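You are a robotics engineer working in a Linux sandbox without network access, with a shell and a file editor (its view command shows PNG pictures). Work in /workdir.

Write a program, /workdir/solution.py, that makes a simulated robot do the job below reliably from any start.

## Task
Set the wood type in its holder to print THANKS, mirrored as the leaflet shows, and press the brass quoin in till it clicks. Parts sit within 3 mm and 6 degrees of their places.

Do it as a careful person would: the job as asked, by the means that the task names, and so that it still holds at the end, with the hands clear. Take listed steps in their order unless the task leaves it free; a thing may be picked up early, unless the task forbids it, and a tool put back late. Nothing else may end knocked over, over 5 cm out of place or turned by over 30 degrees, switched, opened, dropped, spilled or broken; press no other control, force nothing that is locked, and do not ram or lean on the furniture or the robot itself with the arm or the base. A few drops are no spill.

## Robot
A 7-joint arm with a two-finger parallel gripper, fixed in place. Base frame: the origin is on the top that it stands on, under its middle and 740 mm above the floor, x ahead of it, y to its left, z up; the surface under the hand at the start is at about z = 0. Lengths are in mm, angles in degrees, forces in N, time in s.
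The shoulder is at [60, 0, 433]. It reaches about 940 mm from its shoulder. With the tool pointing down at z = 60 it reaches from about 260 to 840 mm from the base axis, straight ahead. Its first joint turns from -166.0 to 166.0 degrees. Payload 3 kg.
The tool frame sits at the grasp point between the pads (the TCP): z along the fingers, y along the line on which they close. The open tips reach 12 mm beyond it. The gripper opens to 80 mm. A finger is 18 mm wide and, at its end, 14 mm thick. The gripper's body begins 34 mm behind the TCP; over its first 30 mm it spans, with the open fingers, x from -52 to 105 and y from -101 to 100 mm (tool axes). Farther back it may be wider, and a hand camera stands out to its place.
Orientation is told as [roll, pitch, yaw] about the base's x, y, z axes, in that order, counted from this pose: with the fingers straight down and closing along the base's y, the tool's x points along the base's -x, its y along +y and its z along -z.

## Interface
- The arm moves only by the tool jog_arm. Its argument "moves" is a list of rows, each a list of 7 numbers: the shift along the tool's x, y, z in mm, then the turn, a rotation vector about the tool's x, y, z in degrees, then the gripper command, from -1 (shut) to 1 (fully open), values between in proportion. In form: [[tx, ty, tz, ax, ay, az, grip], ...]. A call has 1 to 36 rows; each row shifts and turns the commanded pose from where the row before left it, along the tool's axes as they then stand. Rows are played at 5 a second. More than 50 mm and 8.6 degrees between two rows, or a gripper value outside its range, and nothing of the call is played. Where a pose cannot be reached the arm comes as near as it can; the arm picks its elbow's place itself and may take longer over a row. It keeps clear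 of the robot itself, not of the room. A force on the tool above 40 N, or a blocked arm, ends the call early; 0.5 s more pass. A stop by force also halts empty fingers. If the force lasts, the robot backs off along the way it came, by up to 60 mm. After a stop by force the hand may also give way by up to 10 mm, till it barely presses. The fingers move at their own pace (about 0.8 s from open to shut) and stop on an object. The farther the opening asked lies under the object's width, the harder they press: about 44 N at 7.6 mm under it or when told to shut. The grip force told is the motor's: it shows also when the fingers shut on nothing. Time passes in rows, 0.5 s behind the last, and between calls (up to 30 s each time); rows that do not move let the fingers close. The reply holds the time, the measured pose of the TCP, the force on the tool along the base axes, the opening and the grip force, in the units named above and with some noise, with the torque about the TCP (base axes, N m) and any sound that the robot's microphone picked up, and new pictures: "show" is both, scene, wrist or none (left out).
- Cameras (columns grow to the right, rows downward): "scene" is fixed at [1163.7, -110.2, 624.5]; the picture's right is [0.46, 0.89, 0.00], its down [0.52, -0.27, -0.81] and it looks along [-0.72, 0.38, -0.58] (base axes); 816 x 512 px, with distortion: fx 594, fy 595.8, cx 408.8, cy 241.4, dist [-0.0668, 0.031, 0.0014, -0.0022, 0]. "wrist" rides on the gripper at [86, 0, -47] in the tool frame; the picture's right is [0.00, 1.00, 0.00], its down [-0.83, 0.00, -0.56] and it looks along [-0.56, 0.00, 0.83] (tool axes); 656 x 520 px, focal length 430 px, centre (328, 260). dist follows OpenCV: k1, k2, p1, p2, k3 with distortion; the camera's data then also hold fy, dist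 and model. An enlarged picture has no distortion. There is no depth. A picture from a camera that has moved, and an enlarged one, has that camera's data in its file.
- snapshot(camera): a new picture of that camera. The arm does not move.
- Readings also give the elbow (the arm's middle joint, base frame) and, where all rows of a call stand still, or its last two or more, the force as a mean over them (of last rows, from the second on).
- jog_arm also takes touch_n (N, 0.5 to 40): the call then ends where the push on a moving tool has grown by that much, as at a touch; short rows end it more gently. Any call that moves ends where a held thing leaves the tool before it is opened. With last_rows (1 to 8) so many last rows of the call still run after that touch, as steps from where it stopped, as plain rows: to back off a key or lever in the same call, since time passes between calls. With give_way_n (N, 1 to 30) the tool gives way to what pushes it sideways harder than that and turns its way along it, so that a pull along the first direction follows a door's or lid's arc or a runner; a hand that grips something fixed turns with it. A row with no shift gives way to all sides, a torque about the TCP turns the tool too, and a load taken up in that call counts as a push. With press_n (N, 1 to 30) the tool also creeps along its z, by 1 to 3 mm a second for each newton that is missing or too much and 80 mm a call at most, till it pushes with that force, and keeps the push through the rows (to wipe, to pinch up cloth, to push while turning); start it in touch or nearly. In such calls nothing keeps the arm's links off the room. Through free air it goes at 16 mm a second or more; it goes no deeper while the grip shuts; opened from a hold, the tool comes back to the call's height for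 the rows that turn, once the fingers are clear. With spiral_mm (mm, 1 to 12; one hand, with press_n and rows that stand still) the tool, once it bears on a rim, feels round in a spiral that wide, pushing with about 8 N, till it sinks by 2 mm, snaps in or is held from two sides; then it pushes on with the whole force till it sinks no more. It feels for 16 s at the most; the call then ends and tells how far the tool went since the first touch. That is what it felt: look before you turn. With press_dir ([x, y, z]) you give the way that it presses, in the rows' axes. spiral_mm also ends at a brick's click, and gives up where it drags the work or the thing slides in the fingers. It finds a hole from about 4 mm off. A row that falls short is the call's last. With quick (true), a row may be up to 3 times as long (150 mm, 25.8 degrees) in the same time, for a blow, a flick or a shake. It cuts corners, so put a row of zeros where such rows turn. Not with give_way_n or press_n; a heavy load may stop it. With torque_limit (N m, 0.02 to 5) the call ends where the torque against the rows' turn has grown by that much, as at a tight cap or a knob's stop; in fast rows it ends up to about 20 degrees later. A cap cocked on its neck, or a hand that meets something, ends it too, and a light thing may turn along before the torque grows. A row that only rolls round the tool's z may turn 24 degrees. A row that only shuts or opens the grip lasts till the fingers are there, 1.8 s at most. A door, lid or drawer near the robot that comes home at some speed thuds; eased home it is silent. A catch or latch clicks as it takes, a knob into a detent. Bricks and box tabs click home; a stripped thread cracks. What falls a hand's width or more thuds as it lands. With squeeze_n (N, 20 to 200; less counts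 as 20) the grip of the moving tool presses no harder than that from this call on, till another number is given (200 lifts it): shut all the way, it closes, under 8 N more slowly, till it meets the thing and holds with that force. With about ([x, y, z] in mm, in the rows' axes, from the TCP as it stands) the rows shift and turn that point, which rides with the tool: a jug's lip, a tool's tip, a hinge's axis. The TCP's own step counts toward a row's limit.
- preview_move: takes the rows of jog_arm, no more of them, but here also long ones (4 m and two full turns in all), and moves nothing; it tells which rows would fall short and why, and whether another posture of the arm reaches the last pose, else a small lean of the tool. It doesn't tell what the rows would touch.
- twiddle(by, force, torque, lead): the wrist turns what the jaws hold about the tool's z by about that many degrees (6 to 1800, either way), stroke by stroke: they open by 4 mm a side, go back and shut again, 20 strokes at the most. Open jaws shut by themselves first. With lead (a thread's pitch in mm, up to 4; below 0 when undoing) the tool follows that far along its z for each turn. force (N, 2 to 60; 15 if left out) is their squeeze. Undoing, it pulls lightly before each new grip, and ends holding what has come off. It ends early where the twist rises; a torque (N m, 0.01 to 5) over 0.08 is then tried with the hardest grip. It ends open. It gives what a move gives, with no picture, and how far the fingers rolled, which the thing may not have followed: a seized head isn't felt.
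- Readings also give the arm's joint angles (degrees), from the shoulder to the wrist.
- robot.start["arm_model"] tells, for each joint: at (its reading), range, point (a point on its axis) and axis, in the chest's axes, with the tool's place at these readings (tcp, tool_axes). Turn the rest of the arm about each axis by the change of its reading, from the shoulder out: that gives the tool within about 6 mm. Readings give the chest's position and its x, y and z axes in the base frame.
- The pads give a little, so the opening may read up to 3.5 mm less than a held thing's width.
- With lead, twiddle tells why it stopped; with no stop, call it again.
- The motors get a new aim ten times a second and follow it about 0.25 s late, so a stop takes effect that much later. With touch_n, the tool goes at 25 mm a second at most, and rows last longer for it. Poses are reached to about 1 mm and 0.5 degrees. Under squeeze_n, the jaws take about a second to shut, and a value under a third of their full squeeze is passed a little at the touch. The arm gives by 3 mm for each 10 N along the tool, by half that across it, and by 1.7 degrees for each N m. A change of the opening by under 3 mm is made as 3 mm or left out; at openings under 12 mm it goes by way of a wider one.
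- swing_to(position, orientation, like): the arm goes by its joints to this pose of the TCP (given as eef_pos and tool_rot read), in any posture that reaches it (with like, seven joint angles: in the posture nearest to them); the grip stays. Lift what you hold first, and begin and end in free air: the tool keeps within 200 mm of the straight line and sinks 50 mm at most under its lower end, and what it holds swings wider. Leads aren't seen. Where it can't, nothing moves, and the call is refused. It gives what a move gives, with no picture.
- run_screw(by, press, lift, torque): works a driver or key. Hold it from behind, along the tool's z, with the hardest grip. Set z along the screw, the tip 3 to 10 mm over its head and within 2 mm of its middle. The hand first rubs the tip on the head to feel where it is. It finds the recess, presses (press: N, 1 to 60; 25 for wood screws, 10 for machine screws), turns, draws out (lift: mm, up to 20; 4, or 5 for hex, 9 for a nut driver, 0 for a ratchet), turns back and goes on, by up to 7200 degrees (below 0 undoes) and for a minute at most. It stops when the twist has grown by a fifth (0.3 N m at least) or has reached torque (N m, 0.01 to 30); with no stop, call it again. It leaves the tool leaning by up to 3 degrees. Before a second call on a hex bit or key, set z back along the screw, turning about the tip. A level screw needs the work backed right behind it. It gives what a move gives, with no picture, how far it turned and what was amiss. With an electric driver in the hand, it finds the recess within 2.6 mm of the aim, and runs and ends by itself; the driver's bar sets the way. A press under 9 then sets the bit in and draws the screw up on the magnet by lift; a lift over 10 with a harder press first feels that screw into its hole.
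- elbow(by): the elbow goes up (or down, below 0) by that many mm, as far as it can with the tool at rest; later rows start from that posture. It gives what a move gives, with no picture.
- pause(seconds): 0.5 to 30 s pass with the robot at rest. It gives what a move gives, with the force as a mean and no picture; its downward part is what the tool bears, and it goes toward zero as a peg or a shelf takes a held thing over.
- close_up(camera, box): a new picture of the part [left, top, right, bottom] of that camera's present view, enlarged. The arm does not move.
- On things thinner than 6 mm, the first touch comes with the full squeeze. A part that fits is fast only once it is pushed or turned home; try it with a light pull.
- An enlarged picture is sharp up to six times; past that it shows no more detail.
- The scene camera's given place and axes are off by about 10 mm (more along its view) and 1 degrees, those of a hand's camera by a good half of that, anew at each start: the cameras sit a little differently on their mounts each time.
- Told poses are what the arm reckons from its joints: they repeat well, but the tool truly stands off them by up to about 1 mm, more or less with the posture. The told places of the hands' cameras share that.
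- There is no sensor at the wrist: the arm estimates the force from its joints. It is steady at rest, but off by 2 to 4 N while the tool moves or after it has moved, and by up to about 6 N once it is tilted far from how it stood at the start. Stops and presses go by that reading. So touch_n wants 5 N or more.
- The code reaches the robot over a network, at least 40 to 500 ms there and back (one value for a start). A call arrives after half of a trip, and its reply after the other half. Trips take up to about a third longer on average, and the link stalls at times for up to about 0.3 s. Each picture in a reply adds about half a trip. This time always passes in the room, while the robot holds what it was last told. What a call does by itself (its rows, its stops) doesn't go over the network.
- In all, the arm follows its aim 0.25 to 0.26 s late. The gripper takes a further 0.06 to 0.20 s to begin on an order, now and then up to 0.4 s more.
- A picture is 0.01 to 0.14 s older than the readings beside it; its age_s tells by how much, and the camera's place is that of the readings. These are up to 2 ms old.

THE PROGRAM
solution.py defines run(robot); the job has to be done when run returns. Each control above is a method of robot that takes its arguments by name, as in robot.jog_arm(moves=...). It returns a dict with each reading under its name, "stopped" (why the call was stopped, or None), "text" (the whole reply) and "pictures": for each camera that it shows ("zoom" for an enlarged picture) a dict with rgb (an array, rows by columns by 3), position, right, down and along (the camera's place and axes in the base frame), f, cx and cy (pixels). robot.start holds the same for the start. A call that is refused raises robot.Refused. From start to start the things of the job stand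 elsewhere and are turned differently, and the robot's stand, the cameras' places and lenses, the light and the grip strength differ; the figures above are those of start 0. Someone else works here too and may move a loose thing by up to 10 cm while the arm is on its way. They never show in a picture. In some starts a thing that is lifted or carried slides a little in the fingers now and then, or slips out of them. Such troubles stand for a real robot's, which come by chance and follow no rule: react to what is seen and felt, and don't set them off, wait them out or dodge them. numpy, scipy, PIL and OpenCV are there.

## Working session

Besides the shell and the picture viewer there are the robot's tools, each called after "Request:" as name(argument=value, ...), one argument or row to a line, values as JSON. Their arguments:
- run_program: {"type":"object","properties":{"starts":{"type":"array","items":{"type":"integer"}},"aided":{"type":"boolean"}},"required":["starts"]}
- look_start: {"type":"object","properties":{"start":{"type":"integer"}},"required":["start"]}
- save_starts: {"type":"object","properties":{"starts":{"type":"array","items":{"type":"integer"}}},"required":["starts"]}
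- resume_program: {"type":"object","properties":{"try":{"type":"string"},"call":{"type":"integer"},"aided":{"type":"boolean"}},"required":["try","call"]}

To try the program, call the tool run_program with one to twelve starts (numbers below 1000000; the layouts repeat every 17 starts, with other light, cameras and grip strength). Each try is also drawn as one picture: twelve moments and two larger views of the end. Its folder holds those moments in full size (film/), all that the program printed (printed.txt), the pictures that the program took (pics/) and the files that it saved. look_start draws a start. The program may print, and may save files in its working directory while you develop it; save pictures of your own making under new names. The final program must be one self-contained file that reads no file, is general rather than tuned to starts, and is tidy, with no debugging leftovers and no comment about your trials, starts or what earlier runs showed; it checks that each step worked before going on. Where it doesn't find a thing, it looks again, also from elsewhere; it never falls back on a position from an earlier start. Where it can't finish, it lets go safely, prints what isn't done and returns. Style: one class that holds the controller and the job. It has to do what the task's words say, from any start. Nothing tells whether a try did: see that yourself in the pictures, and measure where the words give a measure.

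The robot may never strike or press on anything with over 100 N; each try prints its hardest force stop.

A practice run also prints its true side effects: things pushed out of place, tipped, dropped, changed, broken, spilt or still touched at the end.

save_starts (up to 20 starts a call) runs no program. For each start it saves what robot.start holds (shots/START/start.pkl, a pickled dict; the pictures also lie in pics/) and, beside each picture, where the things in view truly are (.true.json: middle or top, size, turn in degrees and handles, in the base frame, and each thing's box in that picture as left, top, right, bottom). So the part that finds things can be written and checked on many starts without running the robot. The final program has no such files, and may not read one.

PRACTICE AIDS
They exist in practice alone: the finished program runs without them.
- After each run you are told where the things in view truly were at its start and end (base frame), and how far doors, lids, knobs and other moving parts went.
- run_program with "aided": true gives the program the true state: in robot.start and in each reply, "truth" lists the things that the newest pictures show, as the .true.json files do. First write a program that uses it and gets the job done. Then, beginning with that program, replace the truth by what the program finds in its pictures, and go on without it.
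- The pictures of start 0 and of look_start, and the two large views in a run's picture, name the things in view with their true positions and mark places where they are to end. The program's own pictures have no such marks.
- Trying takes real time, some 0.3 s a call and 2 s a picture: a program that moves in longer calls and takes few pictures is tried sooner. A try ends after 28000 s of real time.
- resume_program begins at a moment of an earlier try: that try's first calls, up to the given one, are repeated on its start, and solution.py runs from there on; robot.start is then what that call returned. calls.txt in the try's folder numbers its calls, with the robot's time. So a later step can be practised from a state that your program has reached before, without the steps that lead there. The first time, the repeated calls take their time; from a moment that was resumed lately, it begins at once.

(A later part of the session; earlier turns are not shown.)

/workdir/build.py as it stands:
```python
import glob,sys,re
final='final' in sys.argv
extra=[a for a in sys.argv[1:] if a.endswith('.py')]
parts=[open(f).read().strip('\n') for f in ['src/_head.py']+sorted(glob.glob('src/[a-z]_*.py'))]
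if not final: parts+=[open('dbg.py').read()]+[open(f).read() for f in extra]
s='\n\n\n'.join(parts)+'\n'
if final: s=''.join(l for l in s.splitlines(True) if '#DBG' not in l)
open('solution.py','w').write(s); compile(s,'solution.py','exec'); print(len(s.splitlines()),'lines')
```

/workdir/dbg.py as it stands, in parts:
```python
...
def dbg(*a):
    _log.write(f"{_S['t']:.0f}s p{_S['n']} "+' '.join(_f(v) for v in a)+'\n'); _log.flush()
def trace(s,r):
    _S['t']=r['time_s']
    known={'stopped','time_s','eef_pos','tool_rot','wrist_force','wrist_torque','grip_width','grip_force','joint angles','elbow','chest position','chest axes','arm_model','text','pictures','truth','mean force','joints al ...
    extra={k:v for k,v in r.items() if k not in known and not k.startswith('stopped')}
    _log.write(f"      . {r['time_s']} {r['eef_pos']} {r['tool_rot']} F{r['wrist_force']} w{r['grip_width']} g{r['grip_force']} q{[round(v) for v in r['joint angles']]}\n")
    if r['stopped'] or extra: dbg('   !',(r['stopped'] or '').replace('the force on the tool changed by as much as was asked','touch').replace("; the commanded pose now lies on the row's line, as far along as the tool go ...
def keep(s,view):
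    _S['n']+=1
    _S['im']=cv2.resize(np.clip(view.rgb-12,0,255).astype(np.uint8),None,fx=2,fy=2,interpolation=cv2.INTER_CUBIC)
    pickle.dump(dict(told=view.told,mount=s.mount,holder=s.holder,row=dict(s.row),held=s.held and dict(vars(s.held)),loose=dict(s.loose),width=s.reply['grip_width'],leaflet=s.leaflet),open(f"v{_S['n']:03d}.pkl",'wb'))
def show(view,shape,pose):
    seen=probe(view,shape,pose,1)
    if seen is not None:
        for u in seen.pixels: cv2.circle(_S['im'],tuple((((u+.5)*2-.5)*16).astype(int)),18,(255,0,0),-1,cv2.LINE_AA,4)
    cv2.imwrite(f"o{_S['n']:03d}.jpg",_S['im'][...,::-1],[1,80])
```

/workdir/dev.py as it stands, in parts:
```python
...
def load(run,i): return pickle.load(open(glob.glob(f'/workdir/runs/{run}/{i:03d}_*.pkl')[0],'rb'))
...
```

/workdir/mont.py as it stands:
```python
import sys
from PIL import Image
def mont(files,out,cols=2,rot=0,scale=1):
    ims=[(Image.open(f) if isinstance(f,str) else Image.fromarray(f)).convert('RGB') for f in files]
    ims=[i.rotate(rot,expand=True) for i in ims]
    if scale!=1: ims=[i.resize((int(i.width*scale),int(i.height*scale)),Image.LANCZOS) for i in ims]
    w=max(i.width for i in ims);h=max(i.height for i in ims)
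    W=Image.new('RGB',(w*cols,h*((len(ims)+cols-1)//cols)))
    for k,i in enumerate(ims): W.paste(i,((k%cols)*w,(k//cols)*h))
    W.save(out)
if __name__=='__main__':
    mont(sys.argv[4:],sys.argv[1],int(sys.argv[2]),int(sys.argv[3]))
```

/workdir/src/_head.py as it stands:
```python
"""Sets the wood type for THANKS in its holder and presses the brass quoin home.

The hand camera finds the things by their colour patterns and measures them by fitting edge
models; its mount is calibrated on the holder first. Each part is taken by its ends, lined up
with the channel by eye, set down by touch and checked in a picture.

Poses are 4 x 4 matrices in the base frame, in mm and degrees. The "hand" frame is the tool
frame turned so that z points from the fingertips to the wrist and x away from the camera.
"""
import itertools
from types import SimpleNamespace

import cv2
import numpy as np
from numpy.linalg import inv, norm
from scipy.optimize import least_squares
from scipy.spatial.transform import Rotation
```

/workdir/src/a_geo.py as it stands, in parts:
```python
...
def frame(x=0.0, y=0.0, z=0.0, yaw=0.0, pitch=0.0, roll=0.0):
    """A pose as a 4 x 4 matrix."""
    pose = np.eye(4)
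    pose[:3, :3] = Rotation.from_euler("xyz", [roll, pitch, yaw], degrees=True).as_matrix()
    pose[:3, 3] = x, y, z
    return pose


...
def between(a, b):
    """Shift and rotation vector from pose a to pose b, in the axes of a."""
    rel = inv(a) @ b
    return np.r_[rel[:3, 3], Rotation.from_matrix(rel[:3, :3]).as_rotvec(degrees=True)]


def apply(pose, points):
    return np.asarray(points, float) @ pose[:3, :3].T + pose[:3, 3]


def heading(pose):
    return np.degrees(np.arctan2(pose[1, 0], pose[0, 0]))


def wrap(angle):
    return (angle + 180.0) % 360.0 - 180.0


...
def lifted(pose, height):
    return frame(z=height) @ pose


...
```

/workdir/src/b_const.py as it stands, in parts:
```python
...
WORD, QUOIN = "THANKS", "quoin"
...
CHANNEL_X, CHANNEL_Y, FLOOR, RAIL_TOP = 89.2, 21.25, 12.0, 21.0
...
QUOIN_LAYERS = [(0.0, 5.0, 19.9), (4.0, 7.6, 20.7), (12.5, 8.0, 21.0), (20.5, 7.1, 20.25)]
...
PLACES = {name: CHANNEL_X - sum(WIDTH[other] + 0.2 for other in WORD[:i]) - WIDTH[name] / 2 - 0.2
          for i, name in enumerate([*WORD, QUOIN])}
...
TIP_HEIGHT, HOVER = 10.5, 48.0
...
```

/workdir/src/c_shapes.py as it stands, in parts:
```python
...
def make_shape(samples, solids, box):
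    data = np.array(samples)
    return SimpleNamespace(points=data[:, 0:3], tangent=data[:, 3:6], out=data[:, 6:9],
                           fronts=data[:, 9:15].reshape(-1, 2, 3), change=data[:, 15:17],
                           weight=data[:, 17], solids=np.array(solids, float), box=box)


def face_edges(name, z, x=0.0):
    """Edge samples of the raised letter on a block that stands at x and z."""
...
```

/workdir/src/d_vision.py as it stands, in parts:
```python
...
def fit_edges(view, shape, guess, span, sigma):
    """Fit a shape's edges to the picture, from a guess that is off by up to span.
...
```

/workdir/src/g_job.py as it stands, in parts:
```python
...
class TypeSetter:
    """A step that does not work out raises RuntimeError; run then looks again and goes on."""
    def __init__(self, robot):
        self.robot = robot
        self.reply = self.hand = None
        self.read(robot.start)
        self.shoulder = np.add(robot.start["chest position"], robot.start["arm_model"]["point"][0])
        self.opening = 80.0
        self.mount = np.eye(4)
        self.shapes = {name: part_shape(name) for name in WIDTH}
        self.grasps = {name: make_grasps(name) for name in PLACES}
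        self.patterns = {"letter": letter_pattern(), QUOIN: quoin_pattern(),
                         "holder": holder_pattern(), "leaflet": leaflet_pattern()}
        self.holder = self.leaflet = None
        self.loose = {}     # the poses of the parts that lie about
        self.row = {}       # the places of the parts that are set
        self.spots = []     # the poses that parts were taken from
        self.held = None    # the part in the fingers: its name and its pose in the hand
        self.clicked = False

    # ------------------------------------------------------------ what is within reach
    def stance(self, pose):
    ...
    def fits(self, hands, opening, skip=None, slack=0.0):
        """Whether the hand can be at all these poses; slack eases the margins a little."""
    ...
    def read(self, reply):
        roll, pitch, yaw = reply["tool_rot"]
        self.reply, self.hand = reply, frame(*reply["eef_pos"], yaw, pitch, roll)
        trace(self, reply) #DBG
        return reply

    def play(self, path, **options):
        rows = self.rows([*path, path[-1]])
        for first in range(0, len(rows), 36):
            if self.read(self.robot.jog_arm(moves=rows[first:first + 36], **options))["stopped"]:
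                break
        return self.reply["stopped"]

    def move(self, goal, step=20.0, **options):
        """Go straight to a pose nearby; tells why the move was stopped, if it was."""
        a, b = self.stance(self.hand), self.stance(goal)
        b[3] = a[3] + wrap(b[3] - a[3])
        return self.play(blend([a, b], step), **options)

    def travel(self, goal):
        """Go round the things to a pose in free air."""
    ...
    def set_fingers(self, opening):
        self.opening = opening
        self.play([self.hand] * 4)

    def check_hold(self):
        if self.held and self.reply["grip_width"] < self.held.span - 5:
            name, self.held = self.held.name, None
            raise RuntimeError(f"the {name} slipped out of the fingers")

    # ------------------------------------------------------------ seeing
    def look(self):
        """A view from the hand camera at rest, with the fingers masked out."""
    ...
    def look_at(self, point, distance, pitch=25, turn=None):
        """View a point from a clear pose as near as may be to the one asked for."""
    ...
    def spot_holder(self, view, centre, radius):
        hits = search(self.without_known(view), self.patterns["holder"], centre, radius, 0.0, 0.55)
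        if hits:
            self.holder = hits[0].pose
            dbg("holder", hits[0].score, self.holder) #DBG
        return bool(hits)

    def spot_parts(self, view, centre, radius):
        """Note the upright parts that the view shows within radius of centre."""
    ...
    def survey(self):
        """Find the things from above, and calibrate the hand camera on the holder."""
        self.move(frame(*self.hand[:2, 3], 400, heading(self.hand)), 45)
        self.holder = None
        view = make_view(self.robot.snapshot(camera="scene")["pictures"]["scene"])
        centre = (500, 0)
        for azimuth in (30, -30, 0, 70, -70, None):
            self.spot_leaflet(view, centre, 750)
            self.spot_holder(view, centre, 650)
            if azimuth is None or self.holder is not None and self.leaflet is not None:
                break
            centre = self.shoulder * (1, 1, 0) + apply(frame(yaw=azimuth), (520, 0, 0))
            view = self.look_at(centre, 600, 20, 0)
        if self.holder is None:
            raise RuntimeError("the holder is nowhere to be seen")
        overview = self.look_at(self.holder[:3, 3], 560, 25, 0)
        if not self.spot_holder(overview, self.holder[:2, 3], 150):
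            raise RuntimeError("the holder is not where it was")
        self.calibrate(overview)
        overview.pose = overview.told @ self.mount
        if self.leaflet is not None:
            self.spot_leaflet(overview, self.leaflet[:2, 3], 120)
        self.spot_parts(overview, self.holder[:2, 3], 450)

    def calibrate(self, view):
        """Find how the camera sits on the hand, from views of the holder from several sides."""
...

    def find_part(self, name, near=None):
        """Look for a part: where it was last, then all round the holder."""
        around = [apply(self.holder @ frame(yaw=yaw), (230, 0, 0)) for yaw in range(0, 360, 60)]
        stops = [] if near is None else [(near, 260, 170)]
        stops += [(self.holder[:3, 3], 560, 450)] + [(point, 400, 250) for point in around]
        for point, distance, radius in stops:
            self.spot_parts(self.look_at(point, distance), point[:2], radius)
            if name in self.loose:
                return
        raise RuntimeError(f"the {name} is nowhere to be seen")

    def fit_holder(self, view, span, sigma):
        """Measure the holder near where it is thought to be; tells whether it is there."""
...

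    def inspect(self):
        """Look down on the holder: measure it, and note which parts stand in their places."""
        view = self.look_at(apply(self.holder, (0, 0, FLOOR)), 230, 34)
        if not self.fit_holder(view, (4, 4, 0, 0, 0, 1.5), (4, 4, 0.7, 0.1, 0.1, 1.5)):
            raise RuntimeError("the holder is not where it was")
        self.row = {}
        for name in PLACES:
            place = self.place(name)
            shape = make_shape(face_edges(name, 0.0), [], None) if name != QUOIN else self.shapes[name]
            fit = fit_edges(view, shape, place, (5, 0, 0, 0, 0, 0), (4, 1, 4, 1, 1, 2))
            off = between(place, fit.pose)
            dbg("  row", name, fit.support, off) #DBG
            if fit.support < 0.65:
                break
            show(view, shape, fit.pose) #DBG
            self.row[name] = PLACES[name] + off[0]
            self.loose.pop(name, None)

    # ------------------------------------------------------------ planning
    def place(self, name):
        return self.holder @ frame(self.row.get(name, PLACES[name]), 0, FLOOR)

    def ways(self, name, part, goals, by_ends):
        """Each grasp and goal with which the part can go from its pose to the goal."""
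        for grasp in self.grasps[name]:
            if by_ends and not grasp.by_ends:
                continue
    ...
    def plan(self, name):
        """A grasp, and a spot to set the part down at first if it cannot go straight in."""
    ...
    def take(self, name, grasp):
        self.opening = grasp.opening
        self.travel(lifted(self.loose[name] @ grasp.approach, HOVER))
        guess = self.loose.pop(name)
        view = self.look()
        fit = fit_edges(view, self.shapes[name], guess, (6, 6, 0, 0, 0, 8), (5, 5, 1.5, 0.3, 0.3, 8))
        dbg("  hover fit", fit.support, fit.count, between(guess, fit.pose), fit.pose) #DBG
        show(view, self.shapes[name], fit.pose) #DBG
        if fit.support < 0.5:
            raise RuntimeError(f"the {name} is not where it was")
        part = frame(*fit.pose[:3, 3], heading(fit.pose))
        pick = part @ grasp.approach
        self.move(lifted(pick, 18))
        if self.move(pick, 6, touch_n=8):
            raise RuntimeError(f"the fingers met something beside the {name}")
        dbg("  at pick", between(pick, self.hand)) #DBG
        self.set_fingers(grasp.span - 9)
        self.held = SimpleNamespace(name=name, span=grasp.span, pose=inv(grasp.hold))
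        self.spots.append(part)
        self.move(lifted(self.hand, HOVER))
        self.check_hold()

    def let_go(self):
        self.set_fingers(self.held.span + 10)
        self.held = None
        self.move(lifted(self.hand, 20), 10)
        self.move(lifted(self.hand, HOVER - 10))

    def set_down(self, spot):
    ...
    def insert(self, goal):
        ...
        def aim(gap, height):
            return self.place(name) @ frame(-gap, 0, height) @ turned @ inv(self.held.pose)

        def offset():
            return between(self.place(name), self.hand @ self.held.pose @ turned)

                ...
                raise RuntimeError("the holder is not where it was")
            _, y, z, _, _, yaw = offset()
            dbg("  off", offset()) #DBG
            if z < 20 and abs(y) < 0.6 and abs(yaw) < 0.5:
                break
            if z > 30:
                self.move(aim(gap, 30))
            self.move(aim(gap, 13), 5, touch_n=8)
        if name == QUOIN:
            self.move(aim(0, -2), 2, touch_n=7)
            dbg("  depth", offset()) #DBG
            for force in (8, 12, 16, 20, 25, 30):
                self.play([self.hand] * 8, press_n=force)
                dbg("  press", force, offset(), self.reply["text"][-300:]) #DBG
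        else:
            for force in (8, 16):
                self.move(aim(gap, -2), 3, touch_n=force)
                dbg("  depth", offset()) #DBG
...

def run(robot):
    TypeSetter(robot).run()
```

Request:
resume_program(
  try="006_start2",
  call=194,
)

```text
start 2: the program crashed; ended at 273 s after 27 calls; force stops 0; side effects: none; picture: runs/008_start2/film.png
truly, at the start (base frame, mm): iron type holder middle [501.0, -200.0, 11.0], turned 28.0 degrees; letter t block middle [387.0, -71.0, 18.0], turned -17.0 degrees; letter h block middle [606.0, -322.0, 18.0], turned -46.0 degrees; letter a block middle [420.0, 7.0, 18.0], turned -28.0 degrees; letter n block middle [352.0, 38.0, 18.0], turned -18.0 degrees; letter k block middle [674.0, -268.0, 18.0], turned -53.0 degrees; letter s block middle [670.0, -393.0, 18.0], turned -51.0 degrees; brass quoin middle [660.0, -338.0, 17.0], turned -48.0 degrees; letter e block middle [319.0, -41.0, 18.0], turned -25.0 degrees; wood type tray middle [371.0, -18.0, 8.0], turned -22.0 degrees; quoin tray middle [669.0, -330.0, 8.0], turned -48.0 degrees; letter y block middle [730.0, -328.0, 18.0], turned -45.0 degrees
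truly, at the end (base frame, mm): iron type holder middle [501.0, -200.0, 11.0], turned 28.0 degrees; letter t block middle [569.0, -164.0, 24.0], turned 28.0 degrees; letter h block middle [546.0, -176.0, 24.0], turned 28.0 degrees; letter a block middle [520.0, -190.0, 24.0], turned 28.0 degrees; letter n block middle [495.0, -203.0, 24.0], turned 28.0 degrees; letter k block middle [471.0, -216.0, 24.0], turned 28.0 degrees; letter s block middle [448.0, -227.0, 24.0], turned -152.0 degrees; brass quoin middle [660.0, -338.0, 17.0], turned -48.0 degrees; quoin tray middle [669.0, -330.0, 8.0], turned -48.0 degrees; wood type tray middle [371.0, -18.0, 8.0], turned -22.0 degrees; letter e block middle [319.0, -41.0, 18.0], turned -25.0 degrees; letter y block middle [730.0, -328.0, 18.0], turned -45.0 degrees; wood type leaflet middle [651.0, 57.0, 133.0], turned -44.0 degrees
Traceback (most recent call last):
  File "solution.py", line 1012, in run
    TypeSetter(robot).run()
    ~~~~~~~~~~~~~~~~~~~~~^^
  File "solution.py", line 996, in run
    self.survey()
    ~~~~~~~~~~~^^
  File "solution.py", line 802, in survey
    self.calibrate(overview)
    ~~~~~~~~~~~~~~^^^^^^^^^^
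  File "solution.py", line 821, in calibrate
    raise RuntimeError("the views of the holder do not agree")
RuntimeError: the views of the holder do not agree
```

```bash
cd /workdir; cat > mkres.py <<'E'
import sys,pickle,numpy as np
run,n=sys.argv[1],int(sys.argv[2]); st=pickle.load(open(f'runs/{run}/v{n:03d}.pkl','rb'))
def lit(v):
    if isinstance(v,np.ndarray): return f'np.array({v.tolist()})'
    if isinstance(v,dict): return '{'+','.join(f'{k!r}:{lit(x)}' for k,x in v.items())+'}'
    return repr(float(v)) if isinstance(v,np.floating) else repr(v)
open('res.py','w').write(f'''
def run(robot):
    s=TypeSetter(robot); s.mount={lit(st['mount'])}; s.holder={lit(st['holder'])}; s.leaflet={lit(st['leaflet'])}; s.loose={lit(st['loose'])}; s.row={lit(st['row'])}
    s.opening=robot.start['grip_width']; s.surveyed=True; s.survey=lambda: None; s.spots={lit(st.get('spots',[])) if not st.get('spots') else '['+','.join(lit(x) for x in st['spots'])+']'}
    held={lit(st['held'])}
    if held: s.held=SimpleNamespace(**held); s.opening=held['span']-9
    {sys.argv[3] if len(sys.argv)>3 else 's.run()'}
''')
E
sed -i "s/leaflet=s.leaflet)/leaflet=s.leaflet,spots=list(s.spots))/" dbg.py
python3 mkres.py 006_start2 35 "s.holder=frame(500.25,-199.25,0,27.65); s.row={n:PLACES[n] for n in WORD}; s.run()"; python3 build.py res.py
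```

```text
1050 lines
```

Request:
resume_program(
  try="006_start2",
  call=194,
)

```text
start 2: the program ran to its end; ended at 284 s after 37 calls; force stops 0; side effects: none; picture: runs/009_start2/film.png
truly, at the start (base frame, mm): iron type holder middle [501.0, -200.0, 11.0], turned 28.0 degrees; letter t block middle [387.0, -71.0, 18.0], turned -17.0 degrees; letter h block middle [606.0, -322.0, 18.0], turned -46.0 degrees; letter a block middle [420.0, 7.0, 18.0], turned -28.0 degrees; letter n block middle [352.0, 38.0, 18.0], turned -18.0 degrees; letter k block middle [674.0, -268.0, 18.0], turned -53.0 degrees; letter s block middle [670.0, -393.0, 18.0], turned -51.0 degrees; brass quoin middle [660.0, -338.0, 17.0], turned -48.0 degrees; letter e block middle [319.0, -41.0, 18.0], turned -25.0 degrees; wood type tray middle [371.0, -18.0, 8.0], turned -22.0 degrees; quoin tray middle [669.0, -330.0, 8.0], turned -48.0 degrees; letter y block middle [730.0, -328.0, 18.0], turned -45.0 degrees
truly, at the end (base frame, mm): iron type holder middle [501.0, -199.0, 11.0], turned 28.0 degrees; letter t block middle [569.0, -164.0, 24.0], turned 28.0 degrees; letter h block middle [546.0, -176.0, 24.0], turned 27.0 degrees; letter a block middle [520.0, -189.0, 24.0], turned 27.0 degrees; letter n block middle [495.0, -203.0, 24.0], turned 27.0 degrees; letter k block middle [471.0, -215.0, 24.0], turned 27.0 degrees; letter s block middle [448.0, -227.0, 24.0], turned -153.0 degrees; brass quoin middle [429.0, -237.0, 24.0], turned -153.0 degrees; quoin tray middle [669.0, -330.0, 8.0], turned -48.0 degrees; wood type leaflet middle [651.0, 57.0, 133.0], turned -44.0 degrees; letter y block middle [730.0, -328.0, 18.0],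 turned -45.0 degrees; wood type tray middle [371.0, -18.0, 8.0], turned -22.0 degrees; letter e block middle [319.0, -41.0, 18.0], turned -25.0 degrees
```

```bash
cd /workdir; d=$(ls -d runs/*|tail -1); grep -v '^      \.' $d/log.txt | cut -c1-400
```

```text
237s p1   holder fit 0.88 878 [0.9 -0.0 -1.0 0.0 0.1 -0.0]
237s p1   row T 0.95 [-0.2 0.0 0.5 0.0 -0.0 0.1]
237s p1   row H 0.95 [-0.3 -0.0 1.3 0.2 -0.0 -0.4]
237s p1   row A 1.00 [-0.2 0.0 2.4 -0.0 -0.0 -0.1]
237s p1   row N 0.99 [0.1 -0.1 0.4 0.1 0.1 -0.4]
237s p1   row K 0.99 [0.3 -0.0 1.0 -0.0 -0.1 -0.3]
237s p1   row S 0.97 [0.4 -0.1 1.7 0.0 0.2 -0.1]
237s p1   row quoin 0.56 [1.5 -0.7 0.5 0.1 -0.4 0.1]
237s p1 plan quoin 14.00 False side/pitch [-3.5 0.0 22.5 360.0 0.0] pick [662.8 -339.2 28.5 132.3 0.0 0.0] put [426.1 -238.0 33.5 27.6 0.0 0.0]
244s p2   hover fit 0.88 94 [-0.5 0.8 0.8 0.0 0.0 -0.1] <660.2 -337.5 6.7 y132.2>
247s p2   at pick [0.3 -0.5 0.3 -0.1 -0.2 0.3]
255s p3   held fit 0.90 63 [-2.2 -0.0 0.2 0.0 0.0 -0.0]
255s p3   holder fit 0.68 401 [-0.8 -0.2 1.1 0.0 -0.1 -0.0]
255s p3   off [-2.3 -0.3 57.2 -0.0 0.1 0.2]
260s p4   held fit 0.91 63 [-0.2 0.0 0.1 0.0 0.0 -0.0]
260s p4   holder fit 0.50 181 [-0.0 -0.4 -0.2 0.0 -0.0 -0.1]
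260s p4   off [-0.5 -0.4 13.2 0.0 0.1 -0.1]
262s p4    ! stopped in row 6: touch  F [-3.6, -1.2, -0.5] w 41.30
262s p4   depth [-1.5 0.1 4.8 0.0 0.2 -0.2]
264s p4   press 8 [-1.3 0.0 2.9 -0.1 0.1 -0.3] 0.09]
grip_width: 41.3
grip_force: 27.1
joint angles: [-37.5, 39.1, 0.4, 139.7, -20.9, 1.2, -43.5]
elbow: [269.0, -160.1, 626.0]
joints allow a turn about the tool's z of: [230.0, -200.0]
chest position: [-0.0, 0.0, 433.1]
chest axes: [[1.0, 0.0, 0.0001], [0.0, 1.0, -0.0001], [-0.0001, 0.0001, 1.0]]
267s p4   press 12 [-1.2 -0.0 2.8 -0.1 0.1 -0.3] 0.09]
grip_width: 41.3
grip_force: 26.4
joint angles: [-37.5, 39.1, 0.4, 139.7, -20.9, 1.2, -43.5]
elbow: [269.0, -160.1, 626.0]
joints allow a turn about the tool's z of: [230.0, -200.0]
chest position: [-0.1, 0.0, 433.1]
chest axes: [[1.0, 0.0, 0.0002], [0.0, 1.0, -0.0001], [-0.0002, 0.0001, 1.0]]
269s p4    !  {'heard': 'snap'} F [-10.1, -2.0, 15.8] w 41.30
269s p4   press 16 [-1.9 -0.1 1.7 -0.1 0.1 -0.3] idth: 41.3
grip_force: 26.5
joint angles: [-37.4, 39.3, 0.3, 139.7, -21.0, 1.1, -43.4]
elbow: [269.9, -160.1, 625.0]
joints allow a turn about the tool's z of: [230.0, -200.0]
chest position: [-0.1, 0.0, 433.1]
chest axes: [[1.0, 0.0, 0.0002], [0.0, 1.0, -0.0001], [-0.0002, 0.0001, 1.0]]
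heard: snap
271s p4   press 20 [-1.7 0.1 1.3 0.0 0.1 -0.2] 0.09]
grip_width: 41.3
grip_force: 26.7
joint angles: [-37.7, 39.4, 0.5, 139.6, -21.0, 1.1, -43.6]
elbow: [269.9, -161.0, 625.0]
joints allow a turn about the tool's z of: [230.0, -200.0]
chest position: [-0.1, 0.1, 433.1]
chest axes: [[1.0, 0.0, 0.0002], [0.0, 1.0, -0.0001], [-0.0002, 0.0001, 1.0]]
273s p4   press 25 [-1.1 0.1 -1.1 0.0 0.0 -0.2] 0.12]
grip_width: 41.6
grip_force: 27.2
joint angles: [-37.6, 39.8, 0.5, 139.3, -21.0, 1.0, -43.5]
elbow: [271.1, -162.0, 623.1]
joints allow a turn about the tool's z of: [230.0, -200.0]
chest position: [-0.1, 0.1, 433.1]
chest axes: [[1.0, 0.0, 0.0003], [0.0, 1.0, -0.0003], [-0.0003, 0.0003, 1.0]]
276s p4   press 30 [-1.1 0.1 -1.1 0.0 0.0 -0.2] 0.06]
grip_width: 41.6
grip_force: 27.2
joint angles: [-37.6, 39.8, 0.5, 139.3, -21.0, 1.0, -43.5]
elbow: [271.1, -162.0, 623.1]
joints allow a turn about the tool's z of: [230.0, -200.0]
chest position: [-0.2, 0.1, 433.1]
chest axes: [[1.0, 0.0, 0.0004], [0.0, 1.0, -0.0002], [-0.0004, 0.0002, 1.0]]
278s p4    !  {'heard': 'pop'} F [-0.5, 0.5, 0.5] w 51.40
283s p5   holder fit 0.93 808 [0.7 0.8 0.0 0.0 0.1 0.1]
283s p5   row T 0.95 [-0.8 -0.0 1.1 -0.0 -0.0 -0.0]
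283s p5   row H 0.99 [-0.2 -0.2 -0.3 0.1 0.1 -0.0]
283s p5   row A 1.00 [-0.2 0.1 1.4 -0.0 -0.0 -0.1]
283s p5   row N 0.99 [0.1 -0.1 -1.0 0.1 0.2 -0.2]
283s p5   row K 0.99 [0.4 -0.0 0.2 -0.0 -0.0 -0.3]
283s p5   row S 1.00 [0.7 0.0 1.1 0.0 0.1 -0.0]
283s p5   row quoin 0.53 [-0.2 -0.2 1.8 -0.1 -0.2 -0.0]
```

```bash
cd /workdir; d=runs/009_start2; grep -E '^      \.|heard' $d/log.txt | tail -22 | cut -c1-170; python3 - <<'E'
from mont import mont
mont([f'runs/009_start2/o{n:03d}.jpg' for n in (1,3,4,5)],'/tmp/a.png',2,scale=0.6)
E
```

```text
      . 249.0 [662.8, -339.6, 29.6] [-0.1, -0.2, 132.5] F[0.7, 0.3, 1.4] w41.3 g26.1 q[-51, 67, 26, 81, -38, 41, -142]
      . 250.4 [662.4, -339.9, 77.1] [-0.1, -0.3, 132.5] F[-0.4, 0.3, 0.8] w41.3 g26.2 q[-53, 61, 28, 85, -37, 43, -142]
      . 254.3 [425.1, -239.0, 91.8] [-0.1, 0.0, 27.8] F[1.7, -1.4, -0.7] w41.3 g26.1 q[-42, 29, 5, 144, -20, 7, -46]
      . 255.4 [425.1, -239.0, 91.7] [-0.1, 0.0, 27.8] F[1.5, -1.0, -0.7] w41.3 g26.2 q[-42, 29, 5, 144, -20, 7, -46]
      . 257.1 [425.9, -238.0, 64.8] [-0.1, 0.0, 27.8] F[1.2, -0.3, -0.1] w41.3 g26.4 q[-40, 34, 2, 142, -21, 4, -45]
      . 258.8 [426.9, -238.5, 47.5] [-0.1, 0.1, 27.3] F[-0.1, -1.1, 0.4] w41.3 g26.6 q[-38, 37, 1, 141, -21, 2, -44]
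      . 259.9 [426.9, -238.4, 47.5] [-0.1, 0.1, 27.3] F[0.0, -1.0, 0.3] w41.3 g26.5 q[-38, 37, 1, 141, -21, 2, -44]
      . 262.2 [426.4, -238.2, 38.9] [0.0, 0.2, 27.3] F[-3.6, -1.2, -0.5] w41.3 g26.6 q[-38, 39, 1, 140, -21, 2, -44]
      . 264.4 [426.6, -238.1, 37.0] [-0.1, 0.1, 27.2] F[-5.8, -2.3, 8.7] w41.3 g27.1 q[-38, 39, 0, 140, -21, 1, -44]
      . 266.6 [426.7, -238.1, 36.9] [-0.1, 0.1, 27.2] F[-6.3, -2.0, 11.6] w41.3 g26.4 q[-38, 39, 0, 140, -21, 1, -44]
      . 268.9 [426.1, -238.5, 35.8] [-0.1, 0.1, 27.2] F[-10.1, -2.0, 15.8] w41.3 g26.5 q[-37, 39, 0, 140, -21, 1, -43]
269s p4    !  {'heard': 'snap'} F [-10.1, -2.0, 15.8] w 41.30
heard: snap
      . 271.1 [426.2, -238.3, 35.4] [0.0, 0.1, 27.3] F[-8.8, 1.3, 18.4] w41.3 g26.7 q[-38, 39, 0, 140, -21, 1, -44]
      . 273.3 [426.7, -238.0, 33.0] [0.0, 0.0, 27.3] F[-11.0, 1.9, 22.9] w41.6 g27.2 q[-38, 40, 0, 139, -21, 1, -44]
      . 275.5 [426.7, -238.0, 33.0] [0.0, 0.0, 27.3] F[-12.0, 3.5, 29.3] w41.6 g27.2 q[-38, 40, 0, 139, -21, 1, -44]
      . 277.6 [427.0, -237.8, 33.1] [-0.1, 0.0, 27.3] F[-0.5, 0.5, 0.5] w51.4 g0.0 q[-38, 40, 0, 139, -21, 1, -44]
278s p4    !  {'heard': 'pop'} F [-0.5, 0.5, 0.5] w 51.40
      . 278.9 [427.7, -237.5, 43.0] [-0.1, 0.0, 27.3] F[-1.3, -0.7, -0.5] w51.4 g0.1 q[-38, 38, 1, 140, -21, 2, -44]
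      . 280.1 [427.0, -237.4, 81.4] [0.2, -0.2, 27.4] F[-0.3, -0.2, -0.9] w51.4 g0.0 q[-42, 31, 5, 143, -20, 6, -45]
      . 282.1 [540.0, -179.9, 154.8] [0.1, 33.9, 27.3] F[-1.1, 0.3, 0.9] w51.4 g0.0 q[-12, 34, -2, 113, -23, 62, -25]
      . 283.3 [539.9, -180.0, 154.8] [0.1, 33.8, 27.3] F[-1.2, 0.3, 1.2] w51.4 g0.1 q[-12, 34, -2, 113, -23, 62, -25]
```

View /tmp/a.png

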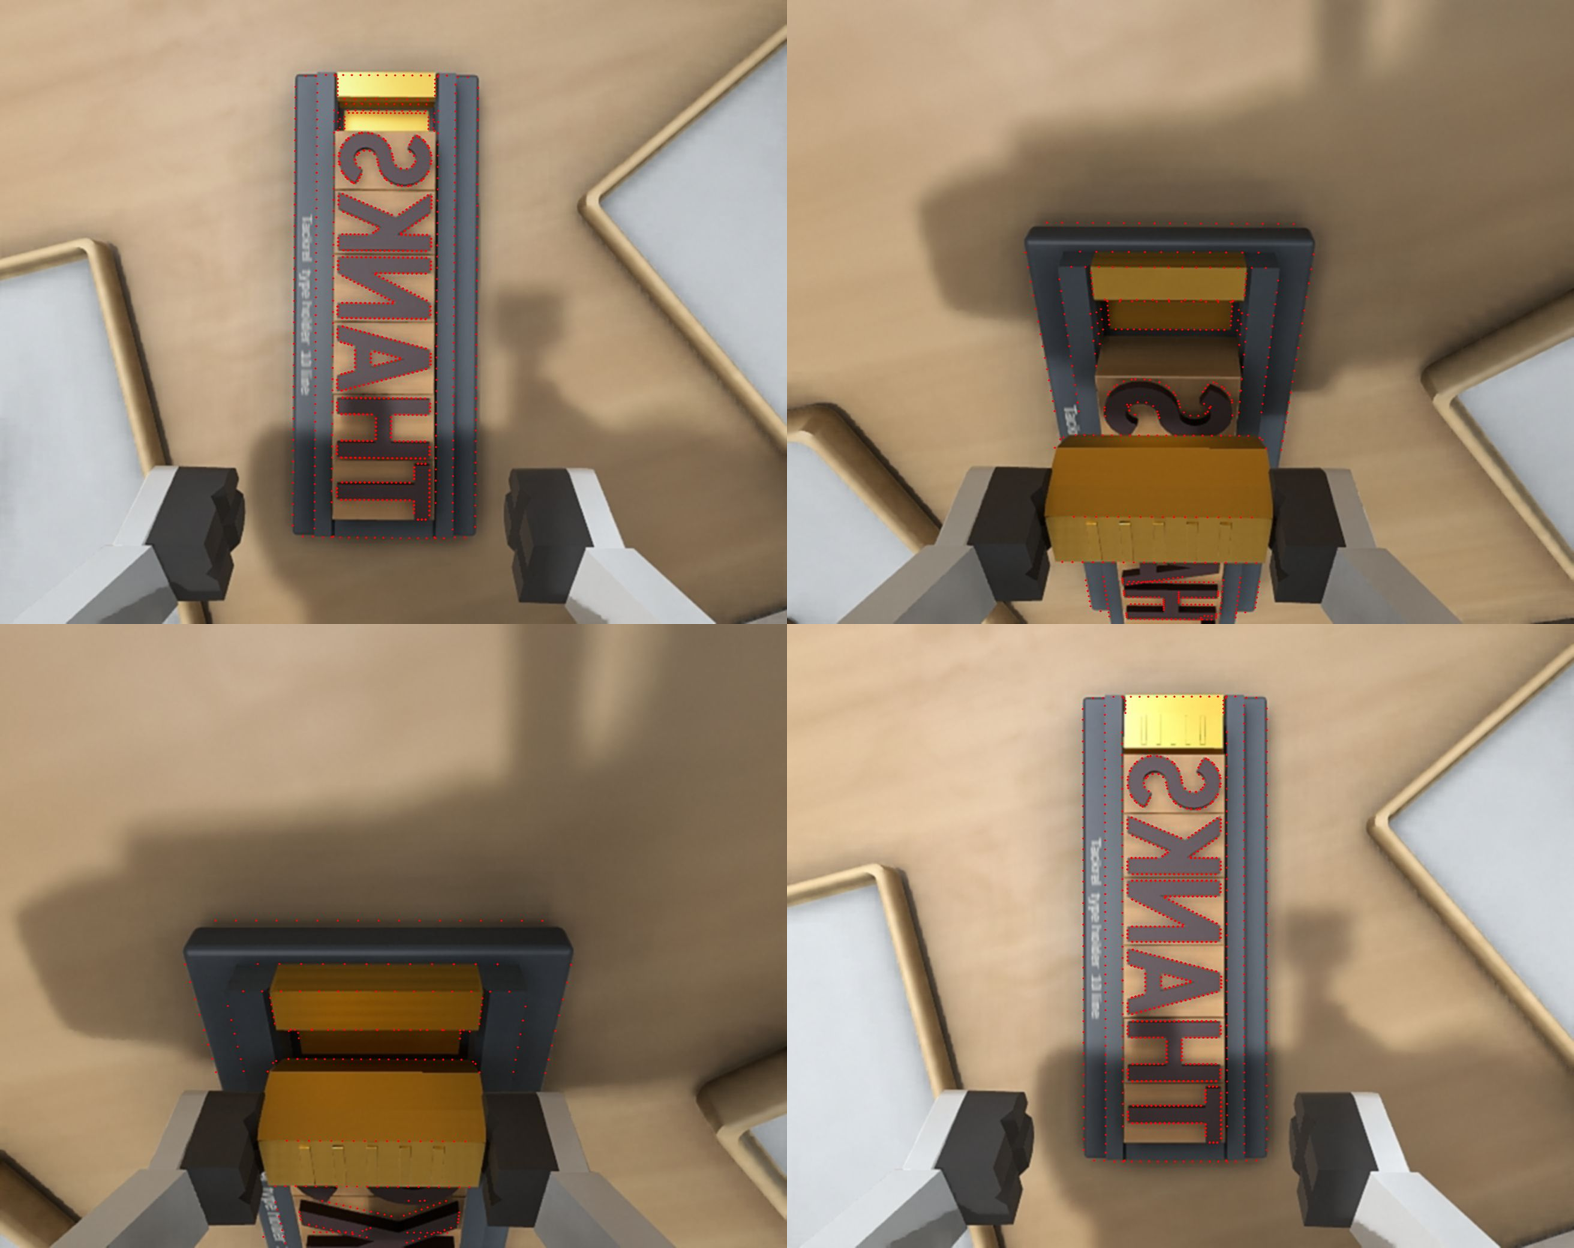

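```bash
cd /workdir; tail -5 runs/009_start2/calls.txt; python3 mkres.py 009_start2 5 "exp(s)"; cat >> res.py <<'E'
def exp(s):
    s.row[QUOIN]=PLACES[QUOIN]
    top=s.holder@frame(-81-3.5,0,33+12)
    s.opening=0.0; s.travel(lifted(top,50)); s.look(); s.move(lifted(top,8)); s.move(lifted(top,-4),2,touch_n=5)
    for f in (6,9,12,14,16,18,20,24,28):
        s.play([s.hand]*6,press_n=f); dbg('press',f,between(top,s.hand),s.reply['wrist_force'])
    s.move(lifted(top,6),2); s.move(lifted(top,50)); s.robot.pause(seconds=3); s.set_fingers(80.); s.inspect()
    v=s.look_at(apply(s.holder,(-80,0,25)),150,-5,110)
E
python3 build.py res.py
```

```text
227 280.2 s preview_move
228 280.3 s preview_move
229 282.1 s jog_arm
230 283.3 s pause
231 283.4 s snapshot
1058 lines
```

Request:
resume_program(
  try="009_start2",
  call=230,
)

```text
start 2: the program ran to its end; ended at 323 s after 29 calls; force stops 1, the hardest at 40 N; side effects: none; picture: runs/010_start2/film.png
truly, at the start (base frame, mm): iron type holder middle [501.0, -200.0, 11.0], turned 28.0 degrees; letter t block middle [387.0, -71.0, 18.0], turned -17.0 degrees; letter h block middle [606.0, -322.0, 18.0], turned -46.0 degrees; letter a block middle [420.0, 7.0, 18.0], turned -28.0 degrees; letter n block middle [352.0, 38.0, 18.0], turned -18.0 degrees; letter k block middle [674.0, -268.0, 18.0], turned -53.0 degrees; letter s block middle [670.0, -393.0, 18.0], turned -51.0 degrees; brass quoin middle [660.0, -338.0, 17.0], turned -48.0 degrees; letter e block middle [319.0, -41.0, 18.0], turned -25.0 degrees; wood type tray middle [371.0, -18.0, 8.0], turned -22.0 degrees; quoin tray middle [669.0, -330.0, 8.0], turned -48.0 degrees; letter y block middle [730.0, -328.0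, 18.0], turned -45.0 degrees
truly, at the end (base frame, mm): iron type holder middle [501.0, -200.0, 11.0], turned 28.0 degrees; letter t block middle [569.0, -164.0, 24.0], turned 28.0 degrees; letter h block middle [546.0, -176.0, 24.0], turned 28.0 degrees; letter a block middle [521.0, -189.0, 24.0], turned 27.0 degrees; letter n block middle [495.0, -203.0, 24.0], turned 27.0 degrees; letter k block middle [471.0, -215.0, 24.0], turned 27.0 degrees; letter s block middle [448.0, -227.0, 24.0], turned -153.0 degrees; brass quoin middle [429.0, -237.0, 23.0], turned -153.0 degrees; letter e block middle [319.0, -41.0, 18.0], turned -25.0 degrees; wood type tray middle [371.0, -18.0, 8.0], turned -22.0 degrees; quoin tray middle [669.0, -330.0, 8.0], turned -48.0 degrees; letter y block middle [730.0, -328.0, 18.0], turned -45.0 degrees; wood type leaflet middle [651.0, 57.0, 133.0], turned -44.0 degrees
```

```bash
cd /workdir; d=$(ls -d runs/*|tail -1); grep -v '^      \.' $d/log.txt | cut -c1-200; grep '^      \.' $d/log.txt | cut -c1-90
```

```text
290s p1    ! stopped in row 5: touch  F [0.5, 0.8, 1.8] w 0.00
292s p1 press 6 [0.1 -0.2 1.6 0.0 0.1 -0.2] [-0.8, 1.7, 7.6]
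294s p1 press 9 [0.1 -0.2 1.5 0.0 0.1 -0.2] [-1.9, 2.3, 10.4]
295s p1 press 12 [0.1 -0.2 1.4 0.0 0.1 -0.2] [-2.6, 2.5, 13.1]
297s p1 press 14 [0.2 -0.3 1.4 0.0 0.1 -0.2] [-2.7, 2.5, 13.9]
299s p1 press 16 [0.2 -0.3 1.4 0.0 0.1 -0.2] [-3.5, 3.0, 16.1]
301s p1    !  {'heard': 'snap'} F [-4.7, 3.2, 17.0] w 0.00
301s p1 press 18 [-0.2 -0.1 0.3 0.0 0.1 -0.2] [-4.7, 3.2, 17.0]
303s p1 press 20 [-0.2 -0.1 0.3 0.0 0.0 -0.2] [-4.6, 3.7, 19.4]
304s p1 press 24 [-0.2 -0.2 0.3 0.0 0.0 -0.2] [-6.2, 4.5, 24.6]
306s p1 press 28 [-0.1 -0.2 0.2 0.0 0.0 -0.2] [-7.1, 5.2, 27.4]
307s p1    ! stopped in row 2: the force on the tool passed its limit at 40 N (the readings are from after the stop); the commanded pose is now the measured one {'stops so far': '1, the hardest at 40 
309s p1    !  {'stops so far': '1, the hardest at 40 N'} F [-0.4, 0.2, -0.4] w 0.00
314s p1    !  {'stops so far': '1, the hardest at 40 N'} F [-0.3, 0.2, -0.4] w 79.80
316s p1    !  {'stops so far': '1, the hardest at 40 N'} F [-1.5, 0.1, 1.9] w 79.80
318s p1    !  {'stops so far': '1, the hardest at 40 N'} F [-1.2, 0.1, 1.8] w 79.80
318s p2   holder fit 0.93 808 [0.9 0.6 0.2 0.0 0.1 0.1]
318s p2   row T 0.95 [-0.7 -0.0 0.8 0.0 0.0 0.0]
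318s p2   row H 0.99 [-0.4 -0.1 0.3 0.1 0.1 0.1]
318s p2   row A 1.00 [-0.2 -0.0 1.5 0.0 -0.0 -0.1]
318s p2   row N 0.94 [0.1 -0.2 -0.3 0.1 0.1 -0.4]
318s p2   row K 0.99 [0.3 -0.1 -0.1 -0.0 -0.0 -0.3]
318s p2   row S 1.00 [0.6 0.0 1.0 -0.0 0.2 0.0]
318s p2   row quoin 0.53 [-0.6 -0.1 0.6 -0.2 -0.1 -0.1]
322s p2    !  {'stops so far': '1, the hardest at 40 N'} F [0.9, 1.3, 0.5] w 79.80
323s p2    !  {'stops so far': '1, the hardest at 40 N'} F [0.8, 1.1, 0.6] w 79.80
      . 283.3 [539.7, -179.8, 154.6] [0.1, 33.8, 27.3] F[-1.2, 0.3, 1.2] w51.4 g0.0 q[-12,
      . 285.6 [426.0, -239.2, 95.1] [-0.1, -0.1, 27.8] F[1.0, -0.1, 0.1] w0.0 g23.4 q[-41,
      . 286.7 [425.9, -239.6, 95.1] [-0.1, -0.1, 27.8] F[0.4, -0.9, 0.3] w0.0 g23.1 q[-41,
      . 288.3 [424.5, -239.8, 52.8] [-0.3, 0.2, 27.2] F[0.4, 1.0, 1.9] w0.0 g23.5 q[-37, 3
      . 289.9 [425.6, -238.8, 46.6] [0.0, 0.1, 27.3] F[0.5, 0.8, 1.8] w0.0 g23.5 q[-38, 37
      . 291.8 [425.8, -238.9, 46.5] [0.0, 0.1, 27.3] F[-0.8, 1.7, 7.6] w0.0 g23.5 q[-38, 3
      . 293.6 [425.8, -238.9, 46.4] [0.0, 0.1, 27.3] F[-1.9, 2.3, 10.4] w0.0 g23.2 q[-38, 
      . 295.4 [425.8, -238.9, 46.3] [0.0, 0.1, 27.3] F[-2.6, 2.5, 13.1] w0.0 g22.9 q[-38, 
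      . 297.2 [425.9, -238.9, 46.3] [0.0, 0.1, 27.3] F[-2.7, 2.5, 13.9] w0.0 g23.4 q[-38, 
      . 299.0 [425.9, -238.9, 46.3] [0.0, 0.1, 27.3] F[-3.5, 3.0, 16.1] w0.0 g23.3 q[-38, 
      . 300.9 [425.5, -238.9, 45.2] [0.0, 0.1, 27.3] F[-4.7, 3.2, 17.0] w0.0 g22.9 q[-38, 
      . 302.7 [425.5, -238.9, 45.2] [0.0, 0.0, 27.3] F[-4.6, 3.7, 19.4] w0.0 g23.4 q[-38, 
      . 304.5 [425.5, -239.0, 45.2] [0.0, 0.0, 27.3] F[-6.2, 4.5, 24.6] w0.0 g23.8 q[-38, 
      . 306.3 [425.6, -239.0, 45.1] [0.0, 0.0, 27.3] F[-7.1, 5.2, 27.4] w0.0 g23.0 q[-38, 
      . 307.2 [425.5, -239.0, 45.3] [0.0, 0.1, 27.3] F[0.1, 0.6, 0.8] w0.0 g0.0 q[-38, 38,
      . 308.6 [426.0, -238.7, 94.8] [0.0, 0.1, 27.3] F[-0.4, 0.2, -0.4] w0.0 g0.1 q[-41, 2
      . 314.3 [426.0, -238.7, 94.6] [0.0, 0.1, 27.3] F[-0.3, 0.2, -0.4] w79.8 g0.0 q[-41, 
      . 316.4 [539.4, -178.4, 154.6] [-0.2, 33.8, 27.4] F[-1.5, 0.1, 1.9] w79.8 g0.1 q[-10
      . 317.5 [539.2, -178.7, 154.6] [-0.1, 33.7, 27.5] F[-1.2, 0.1, 1.8] w79.8 g0.0 q[-11
      . 321.8 [428.4, -241.1, 101.9] [0.0, -4.9, 77.2] F[0.9, 1.3, 0.5] w79.8 g0.1 q[-60, 
      . 322.9 [428.4, -241.1, 101.9] [0.0, -4.9, 77.2] F[0.8, 1.1, 0.6] w79.8 g0.0 q[-60, 
```

```bash
cd /workdir; python3 - <<'E'
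p='/workdir/src/g_job.py'; s=open(p).read()
s=s.replace('''        trace(self, reply) #DBG
''','''        trace(self, reply) #DBG
        for sound in re.findall("snap|click|pop", str(reply.get("heard"))):
            self.clicked = sound != "pop"
''')
s=s.replace('''        self.reply = self.hand = None
        self.read(robot.start)''','''        self.reply = self.hand = None
        self.clicked = self.surveyed = False
        self.read(robot.start)''').replace('''        self.clicked = False

''','''        self.trail = {}     # where each part was last known to be

''')
s=s.replace('''            name, self.held = self.held.name, None
''','''            name, self.held = self.held.name, None
            self.trail[name] = self.hand[:3, 3] * (1, 1, 0)
''')
s=s.replace('''        self.spot_parts(overview, self.holder[:2, 3], 450)
''','''        self.spot_parts(overview, self.holder[:2, 3], 450)
        self.surveyed = True
''')
s=s.replace('''    def find_part(self, name, near=None):''','''    def find_part(self, name):''').replace('''[] if near is None else [(near, 260, 170)]''','''[(self.trail[name], 300, 190)] if name in self.trail else []''')
s=s.replace('''        guess = self.loose.pop(name)
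''','''        guess = self.loose.pop(name)
        self.trail[name] = guess[:3, 3]
''')
a=s.index("    def inspect"); b=s.index("    # ------------------------------------------------------------ planning")
s=s[:a]+'''    def inspect(self):
        """Look down on the holder: measure it, and note which letters stand in their places."""
        for distance in (230, 400, 230, 560, 230):
            view = self.look_at(apply(self.holder, (0, 0, FLOOR)), distance, 34)
            if self.fit_holder(view, (4, 4, 0, 0, 0, 1.5), (4, 4, 0.7, 0.1, 0.1, 1.5)):
                if distance == 230:
                    break
            else:
                self.spot_holder(view, self.holder[:2, 3], 0.6 * distance)
        else:
            raise RuntimeError("the holder cannot be made out")
        quoin_in, self.row = QUOIN in self.row, {}
        for name in WORD:
            place, face = self.place(name), make_shape(face_edges(name, 0.0), [], None)
            fit = fit_edges(view, face, place, (5, 0, 0, 0, 0, 0), (4, 1, 4, 1, 1, 2))
            off = between(place, fit.pose)
            if fit.support < 0.65:
                break
            dbg("  row", name, fit.support, off) #DBG
            show(view, face, fit.pose) #DBG
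            self.row[name] = PLACES[name] + off[0]
            self.loose.pop(name, None)
        if quoin_in:
            self.row[QUOIN] = PLACES[QUOIN]

'''+s[b:]
a=s.index("        if name == QUOIN:\n            self.move(aim(0, -2)"); b=s.index("def run(robot)")
s=s[:a]+'''        for force in (7, 14):
            self.move(aim(gap * (name != QUOIN), -2), 3, touch_n=force)
            dbg("  depth", offset()) #DBG
            if offset()[2] < (5.5 if name == QUOIN else 2.0):
                break
        if name != QUOIN:
            self.move(aim(-0.8, offset()[2] + 0.3), 1, touch_n=6)
            dbg("  slid", offset()) #DBG
        self.let_go()
        self.row[name] = PLACES[name]
        self.trail[name] = self.place(name)[:3, 3]

    def press_quoin(self):
        """Press on the quoin with shut fingers, clear of the last letter, until it clicks."""
        above = frame(-3.5, 0, QUOIN_LAYERS[-1][0] + 12)
        sides = sorted((0, 180), key=lambda yaw: abs(wrap(heading(inv(self.hand) @ self.holder) + yaw)))
        tops = [above @ frame(yaw=yaw) for yaw in sides]
        top = next((top for top in tops if self.fits([self.place(QUOIN) @ top], 0, QUOIN)), None)
        if top is None:
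            raise RuntimeError("the fingers cannot get at the quoin")
        self.opening = 0.0
        self.travel(lifted(self.place(QUOIN) @ top, HOVER))
        if not self.fit_holder(self.look(), (2, 2, 0, 0, 0, 0.6), (2, 2, 0.5, 0.1, 0.1, 0.7)):
            raise RuntimeError("the holder is not where it was")
        top = self.place(QUOIN) @ top
        self.move(lifted(top, 15))
        if not self.move(lifted(top, -5), 2, touch_n=6):
            del self.row[QUOIN]
            raise RuntimeError("the quoin is not in its place")
        dbg("  top", between(top, self.hand)) #DBG
        for force in (20, 26, 32):
            self.move(lifted(self.hand, -14), 1, touch_n=force)
            dbg("  pressed", force, between(top, self.hand)) #DBG
            if self.clicked:
                break
        self.move(lifted(self.hand, HOVER), 10)
        if not self.clicked:
            raise RuntimeError("the quoin has not clicked")

    def step(self):
        """Check the holder and do the next thing; tells whether all is done."""
        if not self.surveyed:
            self.survey()
        if self.held:
            self.set_down(self.spots[-1])
        self.inspect()
        name = next((name for name in PLACES if name not in self.row), None)
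        if name is None:
            if self.clicked:
                return True
            self.press_quoin()
            return False
        while True:
            if name not in self.loose:
                self.find_part(name)
            grasp, goal, stopover = self.plan(name)
            self.take(name, grasp)
            if not stopover:
                self.insert(goal)
                return False
            self.set_down(goal)

    def run(self):
        for _ in range(16):
            try:
                if self.step():
                    print("THANKS is set and the quoin has clicked.")
                    return
            except (RuntimeError, self.robot.Refused) as trouble:
                print(f"Setback: {trouble}.")
                dbg("SETBACK", trouble) #DBG
                if self.hand[2, 3] < 70:
                    self.move(lifted(self.hand, 45))
        print("Not done")


'''+s[b:]
open(p,'w').write(s)
p='/workdir/src/_head.py'; s=open(p).read(); s=s.replace("import itertools\n","import itertools\nimport re\n"); open(p,'w').write(s)
p='/workdir/dbg.py'; s=open(p).read(); s=s.replace("not k.startswith('stopped')","not k.startswith('stop')"); open(p,'w').write(s)
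E
python3 build.py
cat > lg.sh <<'E'
#!/bin/bash
# lg.sh run [pattern]
grep -v '^      \.' runs/$1/log.txt | grep -E "${2:-.}" | cut -c1-${3:-170}
E
chmod +x lg.sh
```

```text
1096 lines
```

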